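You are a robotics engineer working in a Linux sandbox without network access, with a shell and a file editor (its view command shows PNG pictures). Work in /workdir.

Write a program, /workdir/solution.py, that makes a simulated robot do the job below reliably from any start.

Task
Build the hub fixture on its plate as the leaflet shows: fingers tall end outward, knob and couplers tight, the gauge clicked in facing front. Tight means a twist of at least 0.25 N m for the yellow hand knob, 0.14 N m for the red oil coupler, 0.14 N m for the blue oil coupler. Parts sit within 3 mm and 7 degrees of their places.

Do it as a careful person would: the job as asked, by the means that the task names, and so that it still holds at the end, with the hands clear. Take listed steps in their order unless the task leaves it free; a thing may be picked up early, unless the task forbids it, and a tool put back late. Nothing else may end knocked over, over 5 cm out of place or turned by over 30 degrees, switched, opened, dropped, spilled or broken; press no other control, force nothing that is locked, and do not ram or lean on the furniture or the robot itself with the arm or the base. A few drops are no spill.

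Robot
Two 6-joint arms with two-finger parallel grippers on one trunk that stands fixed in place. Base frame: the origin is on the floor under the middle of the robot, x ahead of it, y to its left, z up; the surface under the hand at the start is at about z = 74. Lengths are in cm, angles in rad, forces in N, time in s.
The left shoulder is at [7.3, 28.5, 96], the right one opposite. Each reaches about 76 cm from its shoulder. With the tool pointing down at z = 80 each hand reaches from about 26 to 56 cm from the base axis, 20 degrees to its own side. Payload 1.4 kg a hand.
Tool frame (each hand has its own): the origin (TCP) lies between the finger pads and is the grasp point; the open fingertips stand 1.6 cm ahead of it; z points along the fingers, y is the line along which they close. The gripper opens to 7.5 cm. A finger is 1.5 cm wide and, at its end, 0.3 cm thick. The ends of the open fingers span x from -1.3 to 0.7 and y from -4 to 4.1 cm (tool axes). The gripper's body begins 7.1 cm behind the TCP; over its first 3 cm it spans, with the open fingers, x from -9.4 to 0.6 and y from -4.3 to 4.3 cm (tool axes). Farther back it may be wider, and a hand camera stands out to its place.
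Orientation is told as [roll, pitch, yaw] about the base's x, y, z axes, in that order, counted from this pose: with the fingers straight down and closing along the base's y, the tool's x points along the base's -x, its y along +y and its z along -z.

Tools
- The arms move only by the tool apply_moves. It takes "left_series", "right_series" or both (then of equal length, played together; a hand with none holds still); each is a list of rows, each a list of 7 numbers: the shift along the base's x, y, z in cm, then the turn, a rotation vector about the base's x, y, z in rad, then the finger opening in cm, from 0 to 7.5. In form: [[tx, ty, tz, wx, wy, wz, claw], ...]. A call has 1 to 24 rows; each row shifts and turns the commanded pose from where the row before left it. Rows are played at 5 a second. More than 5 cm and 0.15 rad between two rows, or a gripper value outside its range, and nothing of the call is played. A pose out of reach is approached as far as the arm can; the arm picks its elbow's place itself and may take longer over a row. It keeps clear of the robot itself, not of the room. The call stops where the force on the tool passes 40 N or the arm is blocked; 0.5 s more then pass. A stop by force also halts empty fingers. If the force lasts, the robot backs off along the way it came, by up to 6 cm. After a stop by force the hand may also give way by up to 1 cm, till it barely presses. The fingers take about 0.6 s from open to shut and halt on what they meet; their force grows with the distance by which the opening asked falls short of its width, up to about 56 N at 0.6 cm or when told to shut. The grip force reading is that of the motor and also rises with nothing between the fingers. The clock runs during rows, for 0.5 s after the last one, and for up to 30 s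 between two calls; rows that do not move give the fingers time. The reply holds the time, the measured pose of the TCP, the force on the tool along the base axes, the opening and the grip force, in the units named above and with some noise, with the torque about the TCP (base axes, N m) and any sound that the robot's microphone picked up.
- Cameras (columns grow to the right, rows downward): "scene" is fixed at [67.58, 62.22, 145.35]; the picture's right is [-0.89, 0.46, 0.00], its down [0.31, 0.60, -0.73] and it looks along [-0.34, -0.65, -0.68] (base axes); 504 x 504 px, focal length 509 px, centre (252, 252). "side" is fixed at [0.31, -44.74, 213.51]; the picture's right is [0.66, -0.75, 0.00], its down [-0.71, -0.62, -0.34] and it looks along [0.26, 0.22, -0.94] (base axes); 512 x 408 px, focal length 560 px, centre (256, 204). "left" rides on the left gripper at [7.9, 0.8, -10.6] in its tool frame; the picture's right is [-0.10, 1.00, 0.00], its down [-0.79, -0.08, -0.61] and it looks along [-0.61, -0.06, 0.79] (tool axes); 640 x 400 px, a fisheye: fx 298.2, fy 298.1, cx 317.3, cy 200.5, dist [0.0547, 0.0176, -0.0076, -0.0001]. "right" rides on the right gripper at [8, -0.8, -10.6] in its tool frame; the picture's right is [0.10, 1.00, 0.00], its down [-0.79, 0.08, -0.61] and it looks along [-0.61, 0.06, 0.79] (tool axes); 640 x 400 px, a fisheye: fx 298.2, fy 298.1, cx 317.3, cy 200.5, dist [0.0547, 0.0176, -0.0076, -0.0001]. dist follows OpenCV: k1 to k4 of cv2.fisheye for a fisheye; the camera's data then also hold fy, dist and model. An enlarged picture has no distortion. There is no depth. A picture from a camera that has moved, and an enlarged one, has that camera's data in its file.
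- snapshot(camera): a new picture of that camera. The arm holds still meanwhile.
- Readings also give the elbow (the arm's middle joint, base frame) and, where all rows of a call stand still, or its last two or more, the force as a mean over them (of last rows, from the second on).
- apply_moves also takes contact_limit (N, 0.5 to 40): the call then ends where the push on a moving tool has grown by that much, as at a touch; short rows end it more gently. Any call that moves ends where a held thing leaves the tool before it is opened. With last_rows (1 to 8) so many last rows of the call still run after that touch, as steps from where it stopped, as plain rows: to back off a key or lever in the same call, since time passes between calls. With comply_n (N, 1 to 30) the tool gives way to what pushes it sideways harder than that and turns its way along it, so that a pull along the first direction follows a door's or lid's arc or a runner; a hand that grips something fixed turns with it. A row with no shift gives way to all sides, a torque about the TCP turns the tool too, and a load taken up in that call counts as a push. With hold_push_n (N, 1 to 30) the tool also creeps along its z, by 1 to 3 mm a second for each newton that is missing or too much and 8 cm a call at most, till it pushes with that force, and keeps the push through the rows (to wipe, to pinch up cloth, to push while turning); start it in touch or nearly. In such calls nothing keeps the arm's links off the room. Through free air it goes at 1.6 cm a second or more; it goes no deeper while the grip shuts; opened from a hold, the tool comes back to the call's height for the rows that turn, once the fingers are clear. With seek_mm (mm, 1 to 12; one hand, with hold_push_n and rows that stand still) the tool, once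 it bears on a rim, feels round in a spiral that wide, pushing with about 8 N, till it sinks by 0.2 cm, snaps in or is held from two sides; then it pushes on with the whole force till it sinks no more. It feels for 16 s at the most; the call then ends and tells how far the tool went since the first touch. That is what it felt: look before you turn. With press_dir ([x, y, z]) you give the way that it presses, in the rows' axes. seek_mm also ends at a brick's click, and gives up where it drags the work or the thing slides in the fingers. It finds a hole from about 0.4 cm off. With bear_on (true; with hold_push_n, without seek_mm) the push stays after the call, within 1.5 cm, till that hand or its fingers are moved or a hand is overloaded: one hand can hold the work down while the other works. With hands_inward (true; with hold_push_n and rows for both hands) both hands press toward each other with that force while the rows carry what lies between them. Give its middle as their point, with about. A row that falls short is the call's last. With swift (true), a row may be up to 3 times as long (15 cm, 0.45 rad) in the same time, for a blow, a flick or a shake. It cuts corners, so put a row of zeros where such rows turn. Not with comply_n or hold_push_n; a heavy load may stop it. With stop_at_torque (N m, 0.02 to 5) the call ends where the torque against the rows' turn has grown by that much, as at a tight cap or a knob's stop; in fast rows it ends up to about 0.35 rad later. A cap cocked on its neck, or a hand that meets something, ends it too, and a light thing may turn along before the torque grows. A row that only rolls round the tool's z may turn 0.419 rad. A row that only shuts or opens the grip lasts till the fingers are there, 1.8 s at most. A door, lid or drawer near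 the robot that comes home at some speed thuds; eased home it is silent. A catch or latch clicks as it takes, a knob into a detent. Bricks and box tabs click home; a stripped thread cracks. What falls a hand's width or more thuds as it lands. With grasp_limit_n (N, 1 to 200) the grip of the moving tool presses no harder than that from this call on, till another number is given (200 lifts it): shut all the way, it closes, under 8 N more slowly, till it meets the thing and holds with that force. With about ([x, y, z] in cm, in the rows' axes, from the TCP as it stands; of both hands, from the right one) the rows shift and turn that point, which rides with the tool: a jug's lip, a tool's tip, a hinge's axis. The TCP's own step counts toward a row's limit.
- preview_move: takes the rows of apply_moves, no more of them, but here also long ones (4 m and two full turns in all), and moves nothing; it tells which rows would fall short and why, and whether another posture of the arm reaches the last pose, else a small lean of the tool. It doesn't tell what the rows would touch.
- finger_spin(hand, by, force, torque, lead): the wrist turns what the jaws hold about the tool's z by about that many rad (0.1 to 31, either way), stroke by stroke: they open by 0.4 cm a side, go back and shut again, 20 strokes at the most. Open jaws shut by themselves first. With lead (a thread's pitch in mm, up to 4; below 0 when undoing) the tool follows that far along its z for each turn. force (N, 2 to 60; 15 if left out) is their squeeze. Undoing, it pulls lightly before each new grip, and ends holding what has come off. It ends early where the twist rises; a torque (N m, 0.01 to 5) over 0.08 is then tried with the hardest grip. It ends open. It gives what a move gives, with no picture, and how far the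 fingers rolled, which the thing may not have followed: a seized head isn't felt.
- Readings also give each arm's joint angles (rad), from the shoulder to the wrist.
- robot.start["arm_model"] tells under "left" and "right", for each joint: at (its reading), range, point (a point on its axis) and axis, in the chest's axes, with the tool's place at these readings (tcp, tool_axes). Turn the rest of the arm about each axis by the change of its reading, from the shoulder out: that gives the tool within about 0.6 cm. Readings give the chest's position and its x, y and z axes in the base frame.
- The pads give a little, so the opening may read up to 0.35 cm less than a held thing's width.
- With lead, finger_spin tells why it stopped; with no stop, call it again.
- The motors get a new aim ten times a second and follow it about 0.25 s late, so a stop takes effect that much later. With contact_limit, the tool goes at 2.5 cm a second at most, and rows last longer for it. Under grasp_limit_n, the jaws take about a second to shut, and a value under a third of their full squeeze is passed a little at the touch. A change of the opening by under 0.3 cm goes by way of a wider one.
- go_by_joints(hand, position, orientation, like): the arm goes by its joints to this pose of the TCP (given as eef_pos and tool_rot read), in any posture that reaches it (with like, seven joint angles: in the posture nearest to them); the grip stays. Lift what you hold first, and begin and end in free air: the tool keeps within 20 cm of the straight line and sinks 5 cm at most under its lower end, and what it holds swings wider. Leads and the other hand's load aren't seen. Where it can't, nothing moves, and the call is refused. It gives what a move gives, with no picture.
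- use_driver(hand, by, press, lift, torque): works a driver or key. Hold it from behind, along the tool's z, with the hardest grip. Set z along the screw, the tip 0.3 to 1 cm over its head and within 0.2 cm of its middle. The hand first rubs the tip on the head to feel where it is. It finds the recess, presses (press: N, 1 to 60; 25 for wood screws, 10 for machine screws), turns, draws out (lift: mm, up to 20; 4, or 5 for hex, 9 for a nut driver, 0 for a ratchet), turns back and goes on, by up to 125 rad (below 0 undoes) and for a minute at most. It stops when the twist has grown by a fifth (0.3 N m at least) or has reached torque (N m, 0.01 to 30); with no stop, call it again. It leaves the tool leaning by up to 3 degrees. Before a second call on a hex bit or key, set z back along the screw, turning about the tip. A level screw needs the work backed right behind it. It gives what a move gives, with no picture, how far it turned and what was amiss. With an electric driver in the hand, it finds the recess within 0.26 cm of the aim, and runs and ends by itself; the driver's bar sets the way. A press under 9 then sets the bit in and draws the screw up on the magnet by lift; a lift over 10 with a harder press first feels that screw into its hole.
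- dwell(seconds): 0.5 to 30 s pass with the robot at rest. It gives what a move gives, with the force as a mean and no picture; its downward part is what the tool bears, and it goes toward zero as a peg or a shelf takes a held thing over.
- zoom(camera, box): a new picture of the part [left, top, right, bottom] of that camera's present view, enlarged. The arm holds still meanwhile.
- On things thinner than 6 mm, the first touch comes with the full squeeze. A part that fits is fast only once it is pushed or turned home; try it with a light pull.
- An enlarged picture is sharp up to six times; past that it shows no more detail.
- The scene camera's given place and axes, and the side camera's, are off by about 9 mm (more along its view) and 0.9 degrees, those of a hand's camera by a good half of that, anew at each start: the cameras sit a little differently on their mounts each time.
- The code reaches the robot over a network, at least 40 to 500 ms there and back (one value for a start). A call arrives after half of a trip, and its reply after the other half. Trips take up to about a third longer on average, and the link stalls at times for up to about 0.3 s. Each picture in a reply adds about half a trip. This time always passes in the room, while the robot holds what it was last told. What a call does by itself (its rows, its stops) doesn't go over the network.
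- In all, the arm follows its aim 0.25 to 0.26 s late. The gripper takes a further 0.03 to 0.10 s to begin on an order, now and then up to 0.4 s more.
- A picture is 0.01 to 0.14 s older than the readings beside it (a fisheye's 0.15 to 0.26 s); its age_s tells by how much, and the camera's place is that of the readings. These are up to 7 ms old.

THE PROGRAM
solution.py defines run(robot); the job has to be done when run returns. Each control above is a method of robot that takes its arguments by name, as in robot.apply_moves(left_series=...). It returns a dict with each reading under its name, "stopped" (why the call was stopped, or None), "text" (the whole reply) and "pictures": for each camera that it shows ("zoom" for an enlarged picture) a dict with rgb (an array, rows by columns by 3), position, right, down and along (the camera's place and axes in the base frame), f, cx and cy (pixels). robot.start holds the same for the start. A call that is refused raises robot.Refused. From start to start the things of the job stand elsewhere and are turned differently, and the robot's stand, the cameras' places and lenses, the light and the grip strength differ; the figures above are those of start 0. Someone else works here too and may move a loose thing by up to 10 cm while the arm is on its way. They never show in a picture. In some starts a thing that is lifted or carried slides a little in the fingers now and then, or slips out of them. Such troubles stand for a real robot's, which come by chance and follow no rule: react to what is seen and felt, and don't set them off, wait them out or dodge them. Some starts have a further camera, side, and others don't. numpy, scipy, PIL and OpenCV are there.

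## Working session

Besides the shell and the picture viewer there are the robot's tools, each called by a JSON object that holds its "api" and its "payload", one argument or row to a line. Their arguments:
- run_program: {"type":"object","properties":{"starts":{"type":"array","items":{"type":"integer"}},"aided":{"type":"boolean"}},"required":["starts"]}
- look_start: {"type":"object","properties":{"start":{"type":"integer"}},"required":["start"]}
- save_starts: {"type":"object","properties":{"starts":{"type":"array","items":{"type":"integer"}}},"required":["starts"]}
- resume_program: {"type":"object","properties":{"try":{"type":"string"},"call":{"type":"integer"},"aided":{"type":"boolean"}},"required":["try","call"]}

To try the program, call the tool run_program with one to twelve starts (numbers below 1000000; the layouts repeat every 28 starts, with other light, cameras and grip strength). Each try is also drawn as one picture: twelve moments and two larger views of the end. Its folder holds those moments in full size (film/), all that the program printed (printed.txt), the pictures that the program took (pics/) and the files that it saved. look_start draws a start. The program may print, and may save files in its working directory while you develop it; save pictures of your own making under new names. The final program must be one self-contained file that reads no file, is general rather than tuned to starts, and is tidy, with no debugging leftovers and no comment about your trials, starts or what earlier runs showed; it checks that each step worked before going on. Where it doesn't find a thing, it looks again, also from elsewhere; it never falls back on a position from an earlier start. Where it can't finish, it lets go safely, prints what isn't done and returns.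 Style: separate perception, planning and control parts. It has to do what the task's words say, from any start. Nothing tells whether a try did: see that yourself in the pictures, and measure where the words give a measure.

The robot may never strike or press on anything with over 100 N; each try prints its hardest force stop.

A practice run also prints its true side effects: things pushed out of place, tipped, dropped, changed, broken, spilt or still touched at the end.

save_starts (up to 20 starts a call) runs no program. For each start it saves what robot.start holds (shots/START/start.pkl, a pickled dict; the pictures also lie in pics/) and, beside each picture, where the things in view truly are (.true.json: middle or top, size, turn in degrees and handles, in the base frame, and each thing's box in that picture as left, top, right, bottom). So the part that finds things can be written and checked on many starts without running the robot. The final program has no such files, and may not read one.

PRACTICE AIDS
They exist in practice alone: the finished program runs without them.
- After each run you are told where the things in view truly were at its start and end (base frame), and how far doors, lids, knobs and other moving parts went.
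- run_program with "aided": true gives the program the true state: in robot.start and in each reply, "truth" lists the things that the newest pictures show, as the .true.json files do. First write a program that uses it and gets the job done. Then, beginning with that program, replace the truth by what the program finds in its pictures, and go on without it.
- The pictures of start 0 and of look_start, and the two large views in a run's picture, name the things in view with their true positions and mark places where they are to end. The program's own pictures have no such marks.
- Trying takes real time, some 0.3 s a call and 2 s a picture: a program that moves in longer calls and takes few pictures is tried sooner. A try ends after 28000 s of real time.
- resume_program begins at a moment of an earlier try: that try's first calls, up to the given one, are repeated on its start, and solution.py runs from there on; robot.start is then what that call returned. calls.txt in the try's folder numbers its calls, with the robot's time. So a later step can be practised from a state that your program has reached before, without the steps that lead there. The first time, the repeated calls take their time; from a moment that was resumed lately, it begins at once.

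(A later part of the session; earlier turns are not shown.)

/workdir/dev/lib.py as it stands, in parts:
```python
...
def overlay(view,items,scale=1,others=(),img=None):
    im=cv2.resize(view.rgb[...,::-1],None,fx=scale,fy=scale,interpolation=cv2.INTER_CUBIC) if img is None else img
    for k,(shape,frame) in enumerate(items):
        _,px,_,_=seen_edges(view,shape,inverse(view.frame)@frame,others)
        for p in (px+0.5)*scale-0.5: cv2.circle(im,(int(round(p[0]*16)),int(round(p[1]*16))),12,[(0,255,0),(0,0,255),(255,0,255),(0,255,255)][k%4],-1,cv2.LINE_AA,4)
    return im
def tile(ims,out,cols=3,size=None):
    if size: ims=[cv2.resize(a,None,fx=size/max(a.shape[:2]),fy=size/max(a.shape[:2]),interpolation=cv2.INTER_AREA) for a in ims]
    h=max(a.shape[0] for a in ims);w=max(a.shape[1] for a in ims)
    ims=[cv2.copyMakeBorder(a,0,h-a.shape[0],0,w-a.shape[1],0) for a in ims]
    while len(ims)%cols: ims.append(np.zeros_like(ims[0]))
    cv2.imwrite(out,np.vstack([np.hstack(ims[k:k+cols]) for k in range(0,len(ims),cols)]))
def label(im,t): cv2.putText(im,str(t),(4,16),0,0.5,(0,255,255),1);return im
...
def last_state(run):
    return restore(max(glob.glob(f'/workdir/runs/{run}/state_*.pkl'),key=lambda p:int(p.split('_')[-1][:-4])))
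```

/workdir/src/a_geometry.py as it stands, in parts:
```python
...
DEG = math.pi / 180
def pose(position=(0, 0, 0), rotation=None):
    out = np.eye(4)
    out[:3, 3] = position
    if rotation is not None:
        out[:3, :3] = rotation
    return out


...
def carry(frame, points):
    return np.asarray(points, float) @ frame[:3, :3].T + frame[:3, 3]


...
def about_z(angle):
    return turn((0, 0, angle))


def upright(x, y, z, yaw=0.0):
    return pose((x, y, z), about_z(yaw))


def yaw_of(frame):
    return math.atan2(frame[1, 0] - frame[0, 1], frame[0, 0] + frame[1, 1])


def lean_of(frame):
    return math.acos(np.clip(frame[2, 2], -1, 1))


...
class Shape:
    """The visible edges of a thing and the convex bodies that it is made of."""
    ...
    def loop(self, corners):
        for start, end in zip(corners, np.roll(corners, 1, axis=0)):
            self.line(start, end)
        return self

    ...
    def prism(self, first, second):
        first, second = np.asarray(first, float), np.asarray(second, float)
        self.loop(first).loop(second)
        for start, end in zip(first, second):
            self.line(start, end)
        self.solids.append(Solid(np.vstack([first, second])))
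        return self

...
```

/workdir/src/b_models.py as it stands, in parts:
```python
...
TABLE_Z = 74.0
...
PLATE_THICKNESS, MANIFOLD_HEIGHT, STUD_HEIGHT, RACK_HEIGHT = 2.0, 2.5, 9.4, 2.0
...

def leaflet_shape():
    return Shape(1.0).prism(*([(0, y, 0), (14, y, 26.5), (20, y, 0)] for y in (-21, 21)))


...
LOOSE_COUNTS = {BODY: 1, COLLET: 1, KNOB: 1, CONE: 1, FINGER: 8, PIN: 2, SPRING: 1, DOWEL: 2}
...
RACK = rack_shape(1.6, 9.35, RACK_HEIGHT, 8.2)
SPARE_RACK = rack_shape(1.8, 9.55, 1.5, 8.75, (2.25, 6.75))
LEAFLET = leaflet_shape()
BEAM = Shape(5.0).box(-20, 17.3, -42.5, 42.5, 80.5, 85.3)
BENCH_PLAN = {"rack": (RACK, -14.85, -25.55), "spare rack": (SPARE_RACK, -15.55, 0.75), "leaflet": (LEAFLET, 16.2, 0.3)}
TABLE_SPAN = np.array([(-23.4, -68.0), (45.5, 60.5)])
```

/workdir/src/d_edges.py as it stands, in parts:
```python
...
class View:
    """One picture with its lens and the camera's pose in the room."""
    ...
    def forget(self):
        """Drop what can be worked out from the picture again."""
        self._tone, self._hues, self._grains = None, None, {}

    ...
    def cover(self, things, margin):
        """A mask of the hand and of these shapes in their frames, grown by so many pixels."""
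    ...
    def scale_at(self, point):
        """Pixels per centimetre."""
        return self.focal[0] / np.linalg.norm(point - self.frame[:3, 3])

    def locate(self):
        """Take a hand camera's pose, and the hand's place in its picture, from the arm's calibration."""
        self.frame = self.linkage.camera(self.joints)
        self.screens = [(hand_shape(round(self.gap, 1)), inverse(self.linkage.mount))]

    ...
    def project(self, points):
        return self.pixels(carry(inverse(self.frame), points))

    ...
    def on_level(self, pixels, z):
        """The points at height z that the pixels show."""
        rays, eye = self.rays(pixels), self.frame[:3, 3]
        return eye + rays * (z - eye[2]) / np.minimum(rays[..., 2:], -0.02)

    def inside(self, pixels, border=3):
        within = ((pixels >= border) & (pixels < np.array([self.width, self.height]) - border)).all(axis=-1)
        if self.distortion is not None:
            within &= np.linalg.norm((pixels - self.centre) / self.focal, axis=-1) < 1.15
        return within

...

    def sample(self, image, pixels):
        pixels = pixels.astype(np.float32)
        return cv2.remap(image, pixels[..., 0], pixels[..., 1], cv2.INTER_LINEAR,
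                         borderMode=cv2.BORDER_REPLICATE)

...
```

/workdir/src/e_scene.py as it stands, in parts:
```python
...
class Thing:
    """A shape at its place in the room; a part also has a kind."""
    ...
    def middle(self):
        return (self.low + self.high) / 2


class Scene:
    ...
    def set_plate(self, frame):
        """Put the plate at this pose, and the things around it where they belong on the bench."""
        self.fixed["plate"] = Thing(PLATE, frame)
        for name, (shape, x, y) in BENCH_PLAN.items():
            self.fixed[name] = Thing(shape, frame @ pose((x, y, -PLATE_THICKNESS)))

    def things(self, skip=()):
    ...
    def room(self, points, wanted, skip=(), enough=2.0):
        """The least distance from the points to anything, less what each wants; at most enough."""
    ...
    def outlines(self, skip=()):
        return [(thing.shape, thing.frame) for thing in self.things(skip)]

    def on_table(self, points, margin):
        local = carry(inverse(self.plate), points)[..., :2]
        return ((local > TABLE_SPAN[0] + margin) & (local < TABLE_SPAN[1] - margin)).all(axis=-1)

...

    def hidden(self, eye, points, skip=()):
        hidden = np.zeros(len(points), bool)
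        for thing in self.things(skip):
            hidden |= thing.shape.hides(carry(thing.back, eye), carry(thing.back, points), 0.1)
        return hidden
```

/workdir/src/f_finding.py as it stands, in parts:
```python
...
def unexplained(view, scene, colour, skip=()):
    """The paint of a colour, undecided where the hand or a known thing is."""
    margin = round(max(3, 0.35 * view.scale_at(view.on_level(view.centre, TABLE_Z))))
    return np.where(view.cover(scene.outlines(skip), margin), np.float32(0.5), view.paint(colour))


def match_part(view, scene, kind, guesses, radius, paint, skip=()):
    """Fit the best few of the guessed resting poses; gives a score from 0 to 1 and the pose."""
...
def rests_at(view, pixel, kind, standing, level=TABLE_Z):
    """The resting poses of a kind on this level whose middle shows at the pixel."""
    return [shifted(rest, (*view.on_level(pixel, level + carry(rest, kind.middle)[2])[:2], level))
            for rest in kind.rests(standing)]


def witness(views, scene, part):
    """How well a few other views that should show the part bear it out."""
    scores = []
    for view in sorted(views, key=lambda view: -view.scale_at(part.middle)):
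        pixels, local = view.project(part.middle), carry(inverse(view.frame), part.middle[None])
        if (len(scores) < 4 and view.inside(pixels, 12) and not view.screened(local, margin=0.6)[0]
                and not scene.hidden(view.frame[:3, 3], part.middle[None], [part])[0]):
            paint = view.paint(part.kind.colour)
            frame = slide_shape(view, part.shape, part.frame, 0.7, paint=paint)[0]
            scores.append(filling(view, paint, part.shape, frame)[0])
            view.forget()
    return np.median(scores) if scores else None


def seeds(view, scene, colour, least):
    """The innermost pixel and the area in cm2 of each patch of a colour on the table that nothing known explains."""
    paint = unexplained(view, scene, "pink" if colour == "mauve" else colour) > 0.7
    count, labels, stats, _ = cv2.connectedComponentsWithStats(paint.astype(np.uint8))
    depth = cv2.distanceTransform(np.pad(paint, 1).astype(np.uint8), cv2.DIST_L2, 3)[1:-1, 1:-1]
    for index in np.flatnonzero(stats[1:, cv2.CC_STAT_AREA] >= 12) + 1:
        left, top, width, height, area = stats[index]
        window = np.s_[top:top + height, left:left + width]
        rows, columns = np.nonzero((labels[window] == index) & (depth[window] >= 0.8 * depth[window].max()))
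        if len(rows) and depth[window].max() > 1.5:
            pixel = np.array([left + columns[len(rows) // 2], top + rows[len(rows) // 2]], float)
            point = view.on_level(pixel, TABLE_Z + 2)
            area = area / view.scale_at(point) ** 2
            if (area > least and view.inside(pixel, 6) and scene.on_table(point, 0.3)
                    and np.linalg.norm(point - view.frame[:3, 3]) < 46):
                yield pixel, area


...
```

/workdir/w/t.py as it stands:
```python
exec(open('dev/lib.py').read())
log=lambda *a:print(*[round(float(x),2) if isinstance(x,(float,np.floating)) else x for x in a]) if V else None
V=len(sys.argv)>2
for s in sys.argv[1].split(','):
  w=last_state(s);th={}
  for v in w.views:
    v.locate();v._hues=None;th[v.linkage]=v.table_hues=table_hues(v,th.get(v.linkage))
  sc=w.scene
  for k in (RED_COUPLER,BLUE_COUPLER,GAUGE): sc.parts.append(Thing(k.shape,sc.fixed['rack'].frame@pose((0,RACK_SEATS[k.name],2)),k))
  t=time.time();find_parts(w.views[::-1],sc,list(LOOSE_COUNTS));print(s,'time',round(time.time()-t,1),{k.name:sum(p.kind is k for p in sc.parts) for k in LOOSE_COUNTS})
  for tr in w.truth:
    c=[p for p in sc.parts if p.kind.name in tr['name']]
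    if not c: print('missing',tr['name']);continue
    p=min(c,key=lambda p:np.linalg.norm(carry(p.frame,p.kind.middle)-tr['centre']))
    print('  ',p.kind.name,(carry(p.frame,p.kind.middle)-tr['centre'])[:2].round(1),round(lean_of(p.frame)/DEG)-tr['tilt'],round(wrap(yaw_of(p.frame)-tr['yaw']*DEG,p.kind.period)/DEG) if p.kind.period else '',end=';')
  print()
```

```bash
cd /workdir && cat > w/t2.py <<'E'
exec(open('dev/lib.py').read())
ims=[]
for s in (0,16,21):
    w=last_state(f'015_start{s}');sc=w.scene
    T=Shape(1).loop(np.array([(TABLE_SPAN[i,0],TABLE_SPAN[j,1],-2) for i,j in((0,0),(0,1),(1,1),(1,0))]))
    for i in ({0:(9,14,28),16:(8,13,26),21:(11,15,28)}[s]):
        v=w.views[i];v.locate();ims.append(label(overlay(v,sc.outlines()+[(T,sc.plate)]),f'{s} {i}'))
tile(ims,'w/a.png',3)
E
OMP_NUM_THREADS=1 python w/t2.py
```

```text
(no output)
```

View /workdir/w/a.png

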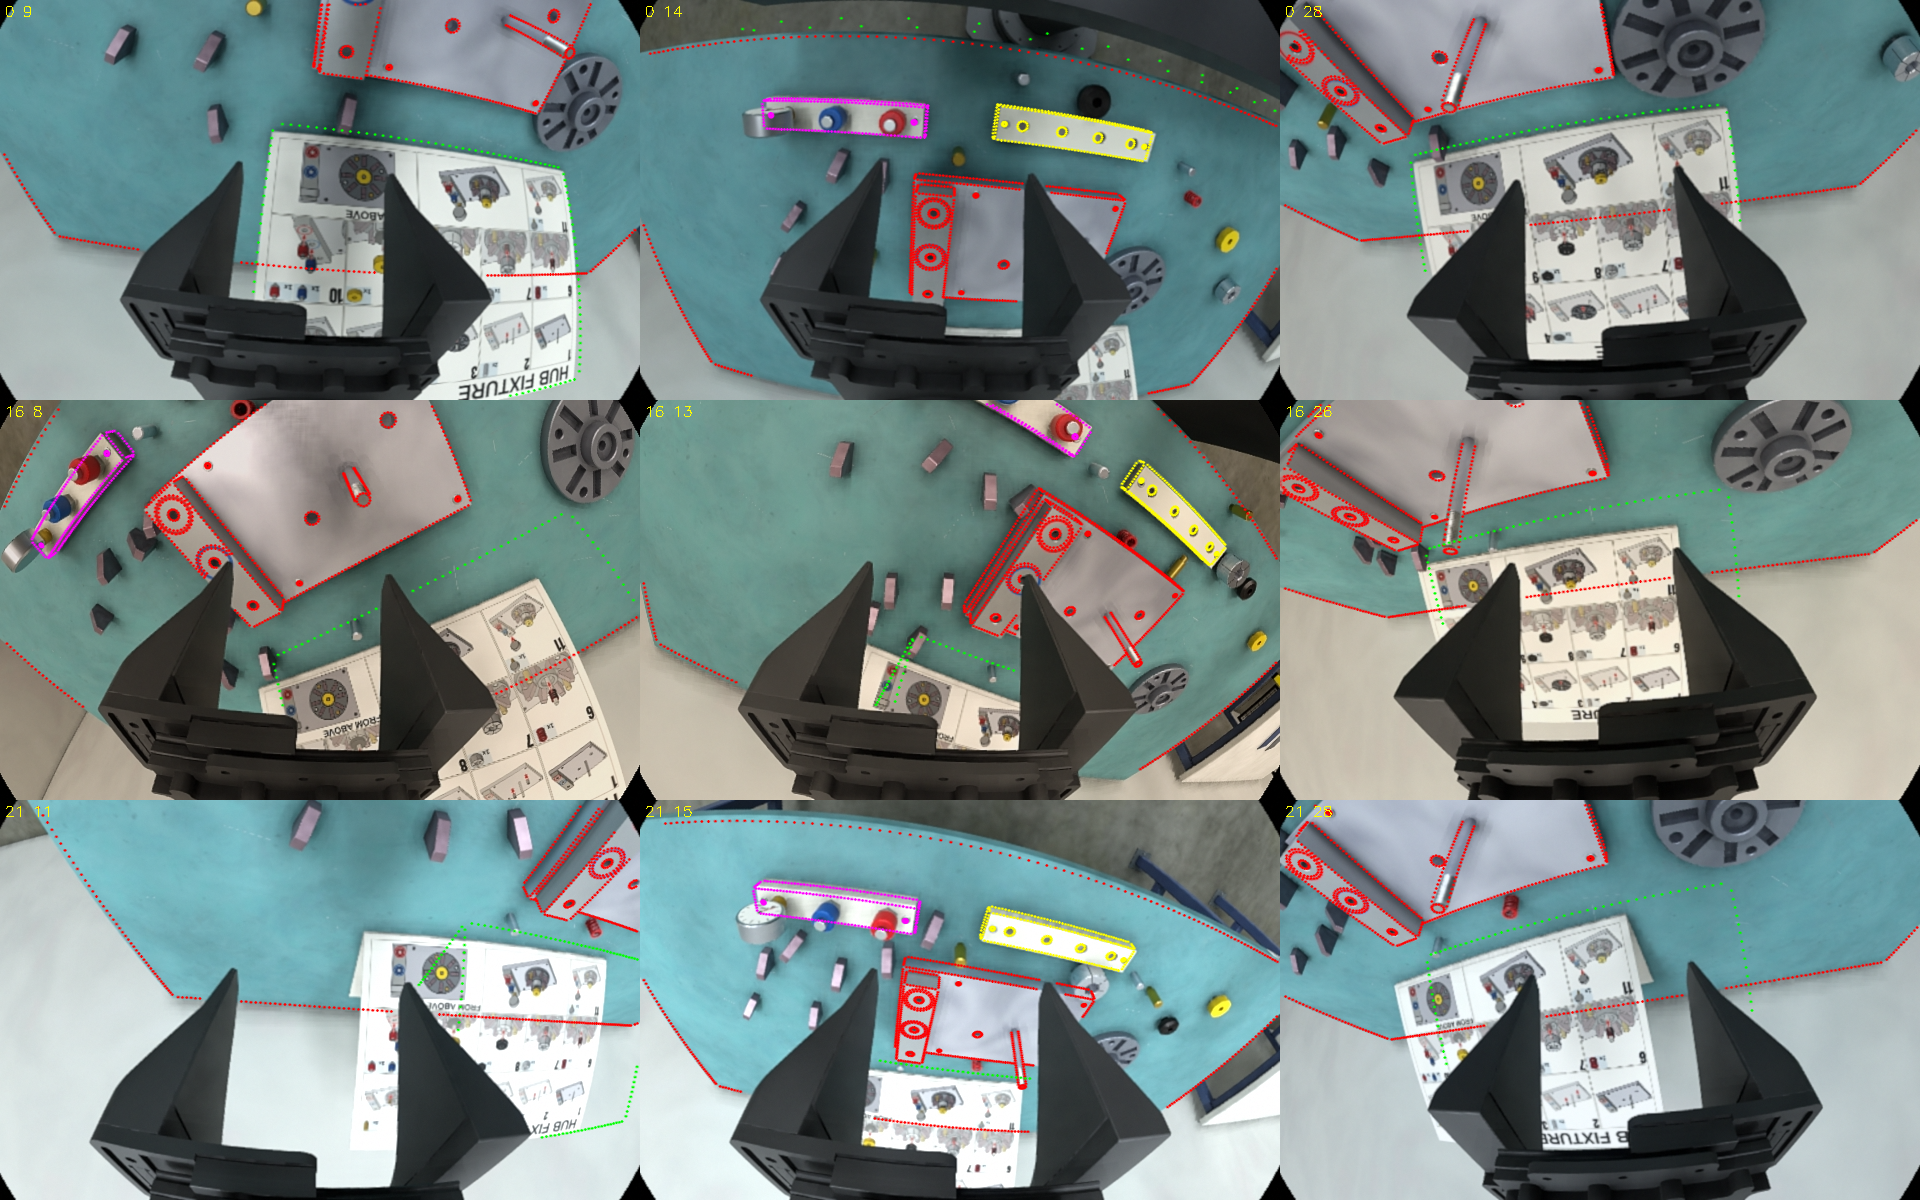

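```bash
cd /workdir && python - <<'E'
p='/workdir/src/f_finding.py';s=open(p).read()
a=s.index('def seeds(')
s=s[:a]+'''def seeds(view, scene, colour, free):
    """The innermost pixel and the area in cm2 of each patch of a colour in the free part of the picture."""
    paint = (view.paint("pink" if colour == "mauve" else colour) > 0.7) & free
    _, labels, stats, _ = cv2.connectedComponentsWithStats(paint.astype(np.uint8))
    depth = cv2.distanceTransform(np.pad(paint, 1).astype(np.uint8), cv2.DIST_L2, 3)[1:-1, 1:-1]
    for index in np.flatnonzero(stats[1:, cv2.CC_STAT_AREA] >= 12) + 1:
        left, top, width, height, area = stats[index]
        window = np.s_[top:top + height, left:left + width]
        inner = np.where(labels[window] == index, depth[window], 0)
        rows, columns = np.nonzero(inner >= 0.8 * inner.max())
        pixel = np.array([left + columns[len(rows) // 2], top + rows[len(rows) // 2]], float)
        point = view.on_level(pixel, TABLE_Z + 2)
        if (inner.max() > 1.5 and view.inside(pixel, 6) and scene.on_table(point, 0.3)
                and np.linalg.norm(point - view.frame[:3, 3]) < 46):
            yield pixel, area / view.scale_at(point) ** 2


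def identify(view, scene, pixel, kinds, skip=()):
    """The kind and the resting pose that explain the patch at this pixel best, with their score."""
    paint, best = unexplained(view, scene, kinds[0].colour, skip), (0.0, None, None)
    for standing in (True, False):
        for kind in kinds:
            score, frame = match_part(view, scene, kind, rests_at(view, pixel, kind, standing),
                                      0.6 * kind.radius + 1.0, paint, skip)
            best = max(best, (score - 0.05 * (not standing), frame, kind), key=lambda entry: entry[0])
        if best[0] > 0.78:
            break
    return best


def find_parts(views, scene, missing):
    """Add to the scene the loose parts that the views show, up to the missing number of each kind."""
    missing, patches = dict(missing), []
    for view in views:
        free = ~view.cover(scene.outlines(), 4)
        patches += [(view, colour, pixel, area) for colour in dict.fromkeys(kind.colour for kind in missing)
                    for pixel, area in seeds(view, scene, colour, free)]
        view.forget()
    patches.sort(key=lambda patch: np.linalg.norm(patch[0].on_level(patch[2], TABLE_Z) - patch[0].frame[:3, 3])
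                 + 0.04 * np.linalg.norm(patch[2] - patch[0].centre * (1, 0.5)) - 3 * math.log(patch[3]))
    doubtful = []
    for view, colour, pixel, area in patches:
        kinds = [kind for kind, count in missing.items() if count > 0 and kind.colour == colour
                 and 0.25 * kind.radius ** 2 < area < 5 * kind.radius * max(kind.radius, kind.height)]
        if kinds and not scene.hidden(view.frame[:3, 3], view.on_level(pixel[None], TABLE_Z), margin=0.5)[0]:
            score, frame, kind = identify(view, scene, pixel, kinds)
            view.forget()
            if score > 0.45:
                part = Thing(kind.shape, frame, kind)
                seen = witness([other for other in views if other is not view], scene, part)
                log("  candidate", kind.name, part.middle.round(1), round(lean_of(frame) / DEG), score, seen)  #D
                if score > 0.7 and seen > 0.3 and scene.admit(part):
                    missing[kind] -= 1
                elif seen > 0.2:
                    doubtful.append((score + seen, part))
    for _, part in sorted(doubtful, key=lambda entry: -entry[0]):
        if missing[part.kind] > 0 and scene.admit(part):
            missing[part.kind] -= 1


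def find_leaflet(views, scene):
    """The leaflet's pose, from where behind the plate no view shows bare table."""
    step = 0.5
    grid = np.stack(np.meshgrid(np.arange(0, 50, step), np.arange(-60, 60, step), indexing="ij"), axis=-1)
    points = carry(scene.plate, np.dstack([grid, np.full(grid.shape[:2], -PLATE_THICKNESS)]))
    bare = np.zeros(grid.shape[:2], np.float32)
    for view in views:
        pixels = view.project(points)
        near = view.inside(pixels) & (np.linalg.norm(points - view.frame[:3, 3], axis=2) < 60)
        bare += near * view.sample(view.paint("table"), pixels)
        view.forget()
    bare, best = np.minimum(bare / 2, 1), (-np.inf, None)
    rim = np.array([(0, y, -1, 0) for y in range(-20, 21)]
                   + [(x, 20.5 * sign, 0, sign) for x in range(1, 14) for sign in (1, -1)])
    spots = grid[16:60, 60:180].reshape(-1, 2)
    for yaw in np.arange(-24, 25, 2) * DEG:
        inner, outer = ((spots[:, None] + (rim[:, :2] + side * rim[:, 2:]) @ about_z(yaw)[:2, :2].T - grid[0, 0]) / step
                        for side in (-0.8, 0.8))
        scores = (View.sample(bare, outer[..., ::-1]) - View.sample(bare, inner[..., ::-1])).mean(axis=1)
        best = max(best, (scores.max(), upright(*spots[scores.argmax()], -PLATE_THICKNESS, yaw)),
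                   key=lambda entry: entry[0])
    log("leaflet", best[0], best[1][:2, 3], yaw_of(best[1]) / DEG)  #D
    return scene.plate @ best[1] if best[0] > 0.4 else None


'''
s=s.replace("return np.median(scores) if scores else None","return np.median(scores) if scores else 0.25")
open(p,'w').write(s)
p='/workdir/src/d_edges.py';s=open(p).read()
s=s.replace("    def sample(self, image, pixels):","    @staticmethod\n    def sample(image, pixels):")
open(p,'w').write(s)
p='/workdir/src/e_scene.py';s=open(p).read()
s=s.replace('''    def hidden(self, eye, points, skip=()):''','''    def admit(self, part):
        """Take in a part unless something else is in its place."""
        core = carry(part.frame, part.kind.middle + 0.6 * (part.kind.skin - part.kind.middle))
        free = self.room(core, np.zeros(len(core))) > 0
        if free:
            self.parts.append(part)
        return free

    def hidden(self, eye, points, skip=(), margin=0.1):''').replace("carry(thing.back, points), 0.1)","carry(thing.back, points), margin)")
s=s.replace('''        for name, (shape, x, y) in BENCH_PLAN.items():
            self.fixed[name] = Thing(shape, frame @ pose((x, y, -PLATE_THICKNESS)))
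''','''        for name, (shape, x, y) in BENCH_PLAN.items():
            self.fixed[name] = Thing(shape, frame @ pose((x, y, -PLATE_THICKNESS)))
''')
open(p,'w').write(s)
p='/workdir/src/b_models.py';s=open(p).read()
s=s.replace('''def leaflet_shape():
    return Shape(1.0).prism(*([(0, y, 0), (14, y, 26.5), (20, y, 0)] for y in (-21, 21)))''','''def leaflet_shape(half_width):
    """The origin is the middle of its front edge."""
    return Shape(1.0).prism(*([(0, y, 0), (13.5, y, 26.5), (19, y, 0)] for y in (-half_width, half_width)))''')
s=s.replace("LEAFLET = leaflet_shape()","LEAFLET = leaflet_shape(20.7)")
s=s.replace('''BENCH_PLAN = {"rack": (RACK, -14.85, -25.55), "spare rack": (SPARE_RACK, -15.55, 0.75), "leaflet": (LEAFLET, 16.2, 0.3)}''','''BENCH_PLAN = {"rack": (RACK, -14.85, -25.55), "spare rack": (SPARE_RACK, -15.55, 0.75),
              "leaflet": (leaflet_shape(38), 15, 0)}''')
open(p,'w').write(s)
p='/workdir/w/t.py';s=open(p).read()
s=s.replace("  t=time.time();","  t=time.time();sc.fixed['leaflet']=Thing(LEAFLET,find_leaflet(w.views,sc));print(time.time()-t);").replace("w.views[::-1],sc,list(LOOSE_COUNTS)","w.views,sc,LOOSE_COUNTS").replace("  print()\n","  print();checkpoint=None\n")
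s=s.replace("  sc=w.scene\n","  sc=w.scene;sc.set_plate(sc.plate)\n")
open(p,'w').write(s)
E
OMP_NUM_THREADS=1 python -m cProfile -o w/prof w/t.py 015_start0,015_start16,015_start21 v | grep -v "finger \[.*0\.[789].* 0\.[6789]"; python -c "
import pstats;pstats.Stats('w/prof').sort_stats('cumtime').print_stats(22)" | tail -24 | cut -c1-110
```

```text
leaflet 0.93 [17.  0.] 2.0
1.9948372840881348
  candidate body [47.8  4.4 75.6] 0 0.72 0.77
  candidate knob [39.  21.9 74.7] 0 0.92 0.97
  candidate dowel [ 48.7 -48.5  74.6] 90 0.54 0.09
  candidate collet [49.7 29.2 75.7] 0 0.84 0.73
  candidate spring [32.3  9.9 75.1] 0 0.81 1.0
  candidate finger [ 31.3 -37.2  75.5] 90 0.72 0.59
  candidate pin [ 29.5 -23.9  75.9] 0 0.75 0.95
  candidate pin [ 44.1 -33.9  75.9] 0 0.93 0.94
  candidate dowel [ 47.2 -37.9  75.4] 0 0.5 0.32
  candidate cone [22.2 -9.6 75.2] 0 0.76 0.92
  candidate dowel [28.1  6.2 75.4] 0 0.72 0.54
  candidate dowel [ 21.  -18.2  75.4] 0 0.65 0.62
  candidate dowel [ 20.7 -18.1  75.4] 0 0.6 0.56
  candidate dowel [ 20.8 -18.1  75.4] 0 0.58 0.62
  candidate dowel [ 20.8 -18.1  75.4] 0 0.61 0.63
  candidate dowel [ 33.4 -38.7  75.4] 0 0.48 0.09
  candidate dowel [ 20.8 -18.1  75.4] 0 0.61 0.62
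  candidate dowel [ 21.1 -17.8  75.4] 0 0.62 0.6
  candidate dowel [ 20.8 -18.2  75.4] 0 0.66 0.63
  candidate dowel [ 19.5 -17.9  74.6] 90 0.6 0.2
  candidate dowel [ 21.1 -18.3  75.4] 0 0.46 0.65
015_start0 time 31.9 {'body': 1, 'collet': 1, 'knob': 1, 'cone': 1, 'finger': 8, 'pin': 2, 'spring': 1, 'dowel': 2}
   dowel [-0.7 -0.4] 0 ;   pin [-1.5 -0.5] 0 ;   dowel [-1.2 -0.2] 0 ;   pin [-1.3 -0.4] 0 ;   body [-0.8 -0.7] 0 89;   finger [-1.4 -0.3] 0 -1;   finger [-1.9 -0.3] 90 -1;   finger [-1.4 -0.4] 0 -1;   finger [-1.5 -0.4] 0 0;   finger [-1.2 -0.9] 0 0;   finger [-1.5 -0.6] 0 0;   finger [-1.5 -0.9] 0 -2;   finger [-1.4 -0.4] 0 -1;   spring [-0.7 -0.4] 0 ;   collet [-0.4 -1.1] 0 ;   cone [-0.9 -0.1] 0 ;
leaflet 0.89 [22.  -5.5] -4.0
2.2461559772491455
  candidate body [55.5  4.6 75.6] 0 0.96 0.79
  candidate spring [ 37.2 -25.6  75.1] 0 0.71 0.92
  candidate knob [35.8 18.4 74.7] 0 0.86 0.99
  candidate cone [30.9  0.5 75.2] 0 0.94 0.9
  candidate collet [30.7 -6.8 75.7] 0 0.89 0.8
  candidate dowel [ 56.7 -47.   74.6] 90 0.53 0.4
  candidate pin [ 35.8 -15.4  74.7] 90 0.8 1.0
  candidate dowel [ 61.  -41.4  75.4] 0 0.5 0.43
  candidate dowel [ 39.9 -39.3  74.6] 90 0.57 0.33
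  candidate pin [ 24.5 -13.4  75.9] 0 0.82 0.97
  candidate dowel [ 32.9 -34.2  75.4] 0 0.75 0.31
  candidate dowel [ 44.7 -57.6  74.6] 90 0.51 0.38
  candidate finger [ 39.5 -39.2  75.7] 0 0.63 0.66
  candidate finger [ 39.7 -39.4  75.7] 0 0.65 0.65
  candidate dowel [ 63.1 -29.2  75.4] 0 0.67 0.48
  candidate dowel [ 63.4 -29.2  75.4] 0 0.67 0.48
  candidate dowel [ 63.1 -29.   75.4] 0 0.65 0.48
  candidate dowel [ 63.2 -29.1  75.4] 0 0.61 0.51
  candidate dowel [ 63.  -29.   75.4] 0 0.6 0.53
  candidate dowel [ 63.  -29.1  75.4] 0 0.57 0.52
  candidate dowel [ 62.9 -29.   75.4] 0 0.6 0.5
  candidate dowel [ 63.2 -29.1  75.4] 0 0.53 0.5
  candidate dowel [ 63.  -28.9  75.4] 0 0.54 0.51
  candidate dowel [ 22.9 -45.1  74.6] 90 0.49 0.03
  candidate dowel [ 63.  -28.9  75.4] 0 0.56 0.51
  candidate dowel [ 63.  -29.   75.4] 0 0.61 0.53
  candidate dowel [ 63.  -29.   75.4] 0 0.62 0.49
  candidate dowel [ 63.  -29.2  75.4] 0 0.6 0.52
  candidate dowel [ 63.2 -29.1  75.4] 0 0.54 0.51
  candidate dowel [ 63.2 -29.4  75.4] 0 0.57 0.51
  candidate dowel [ 63.5 -28.8  75.4] 0 0.62 0.5
015_start16 time 34.3 {'body': 1, 'collet': 1, 'knob': 1, 'cone': 1, 'finger': 8, 'pin': 2, 'spring': 1, 'dowel': 2}
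   dowel [-0.9 -0.1] 0 ;   pin [-1.  -0.1] 0 ;   dowel [-1.  -0.1] 0 ;   pin [-0.9 -0.2] 0 ;   body [-1.  -0.1] 0 0;   finger [-0.7  0.1] 0 2;   finger [-0.7  0.2] 0 5;   finger [-0.6  0.2] 0 3;   finger [-0.8 -0. ] 0 1;   finger [-0.9 -0. ] 0 0;   finger [-0.9  0. ] 0 -1;   finger [-0.9 -0. ] 0 -1;   finger [-0.9  0. ] 0 -1;   spring [-0.9  0. ] 0 ;   collet [-1.  -0.2] 0 ;   cone [-1.  -0.2] 0 ;
leaflet 0.92 [ 19.5 -12.5] 4.0
1.966430902481079
  candidate body [64.2 29.6 75.6] 0 0.76 0.91
  candidate knob [46.8 44.3 74.7] 0 0.76 1.0
  candidate collet [47.4 15.5 75.7] 0 0.76 0.67
  candidate finger [ 60.5 -13.7  75.7] 0 0.82 1.0
  candidate cone [53.2 36.1 75.2] 0 0.86 0.84
  candidate pin [47.1 -1.7 75.9] 0 0.85 0.96
  candidate dowel [ 63.6 -20.8  74.6] 90 0.48 0.24
  candidate dowel [43.  -4.8 75.4] 0 0.46 0.3
  candidate dowel [45.  -5.5 74.6] 90 0.73 0.06
  candidate spring [69.9  6.1 75.1] 0 0.81 0.94
  candidate dowel [72.4 -6.7 75.4] 0 0.53 0.3
  candidate pin [47.4 27.4 75.9] 0 0.93 0.97
  candidate dowel [45.7 23.  75.4] 0 0.66 0.4
  candidate dowel [72.3 -6.7 75.4] 0 0.57 0.22
  candidate dowel [45.7 22.9 75.4] 0 0.61 0.43
  candidate dowel [45.8 23.  75.4] 0 0.63 0.43
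  candidate dowel [45.9 23.1 75.4] 0 0.53 0.42
  candidate dowel [72.3 -6.4 75.4] 0 0.6 0.23
  candidate dowel [45.9 23.2 75.4] 0 0.54 0.44
  candidate dowel [45.8 23.1 75.4] 0 0.59 0.42
  candidate dowel [72.3 -6.5 75.4] 0 0.52 0.28
  candidate dowel [45.9 23.1 75.4] 0 0.61 0.41
  candidate dowel [45.8 23.  75.4] 0 0.55 0.43
  candidate dowel [72.3 -6.5 75.4] 0 0.57 0.29
  candidate dowel [73.4 -6.6 75.4] 0 0.5 0.29
  candidate dowel [45.9 23.  75.4] 0 0.54 0.42
  candidate dowel [34.6 12.3 74.6] 90 0.57 0.06
  candidate dowel [45.8 23.1 75.4] 0 0.62 0.41
  candidate dowel [45.7 23.  75.4] 0 0.52 0.42
  candidate dowel [72.1 -6.6 75.4] 0 0.49 0.3
  candidate dowel [45.8 23.1 75.4] 0 0.61 0.42
  candidate dowel [73.7 -5.9 74.6] 90 0.53 0.45
  candidate dowel [45.9 25.  74.6] 90 0.59 0.51
  candidate dowel [77.1 -7.2 74.6] 90 0.51 0.09
  candidate dowel [72.3 -6.5 75.4] 0 0.5 0.3
  candidate dowel [45.7 22.9 75.4] 0 0.52 0.42
  candidate dowel [72.1 -6.8 75.4] 0 0.57 0.31
  candidate dowel [72.3 -6.5 75.4] 0 0.51 0.3
  candidate dowel [72.3 -6.4 75.4] 0 0.48 0.29
  candidate dowel [72.3 -6.5 75.4] 0 0.6 0.3
  candidate dowel [72.4 -6.5 75.4] 0 0.64 0.28
  candidate dowel [45.6 25.4 74.6] 90 0.55 0.51
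  candidate dowel [72.1 -6.7 75.4] 0 0.5 0.28
  candidate dowel [45.8 23.  75.4] 0 0.52 0.41
  candidate dowel [72.1 -7.  75.4] 0 0.66 0.3
015_start21 time 39.0 {'body': 1, 'collet': 1, 'knob': 1, 'cone': 1, 'finger': 8, 'pin': 2, 'spring': 1, 'dowel': 2}
   dowel [1.2 0.1] 0 ;   pin [1.2 0. ] 0 ;   dowel [-25.4  29.7] 0 ;   pin [ 1.2 -0. ] 0 ;   body [1.2 0.1] 0 0;   finger [1.3 0.1] 0 0;   finger [1.2 0.2] 0 1;   finger [1.3 0.2] 0 0;   finger [ 1.1 -0. ] 0 0;   finger [ 1.3 -0.1] 0 -2;   finger [1.3 0.2] 0 0;   finger [1.3 0.2] 0 0;   finger [1.3 0.2] 0 0;   spring [ 1.2 -0.2] 0 ;   collet [1.3 0.1] 0 ;   cone [ 1.3 -0. ] 0 ;
    396/1    0.069    0.000  108.246  108.246 {built-in method builtins.exec}
        1    0.013    0.013  108.246  108.246 w/t.py:1(<module>)
        3    0.091    0.030   99.076   33.025 <string>:969(find_parts)
      125    0.009    0.000   50.025    0.400 <string>:956(identify)
     2352    5.345    0.002   47.664    0.020 <string>:748(slide_shape)
      219    0.037    0.000   45.058    0.206 <string>:902(match_part)
      119    0.100    0.001   34.731    0.292 <string>:925(witness)
    16035    0.053    0.000   28.576    0.002 {built-in method builtins.sorted}
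     2098    0.032    0.000   28.430    0.014 <string>:905(<genexpr>)
     1198    8.804    0.007   22.753    0.019 <string>:572(paint)
     2352    3.228    0.001   19.341    0.008 <string>:659(grain)
   376017   15.838    0.000   15.838    0.000 {method 'reduce' of 'numpy.ufunc' objects}
      588    0.934    0.002   15.636    0.027 <string>:710(fit_shape)
     3546    0.578    0.000   14.899    0.004 <string>:683(seen_edges)
    31046    0.549    0.000   12.952    0.000 <string>:208(hides)
    93684    8.263    0.000   12.342    0.000 <string>:124(hides)
     1532    0.697    0.000   11.170    0.007 <string>:939(seeds)
     1298    2.762    0.002    9.059    0.007 <string>:564(hues)
     4124    0.124    0.000    8.960    0.002 <string>:644(screened)
    20514    0.073    0.000    8.296    0.000 {method 'sum' of 'numpy.ndarray' objects}
     3413    0.616    0.000    7.553    0.002 <string>:735(filling)
```

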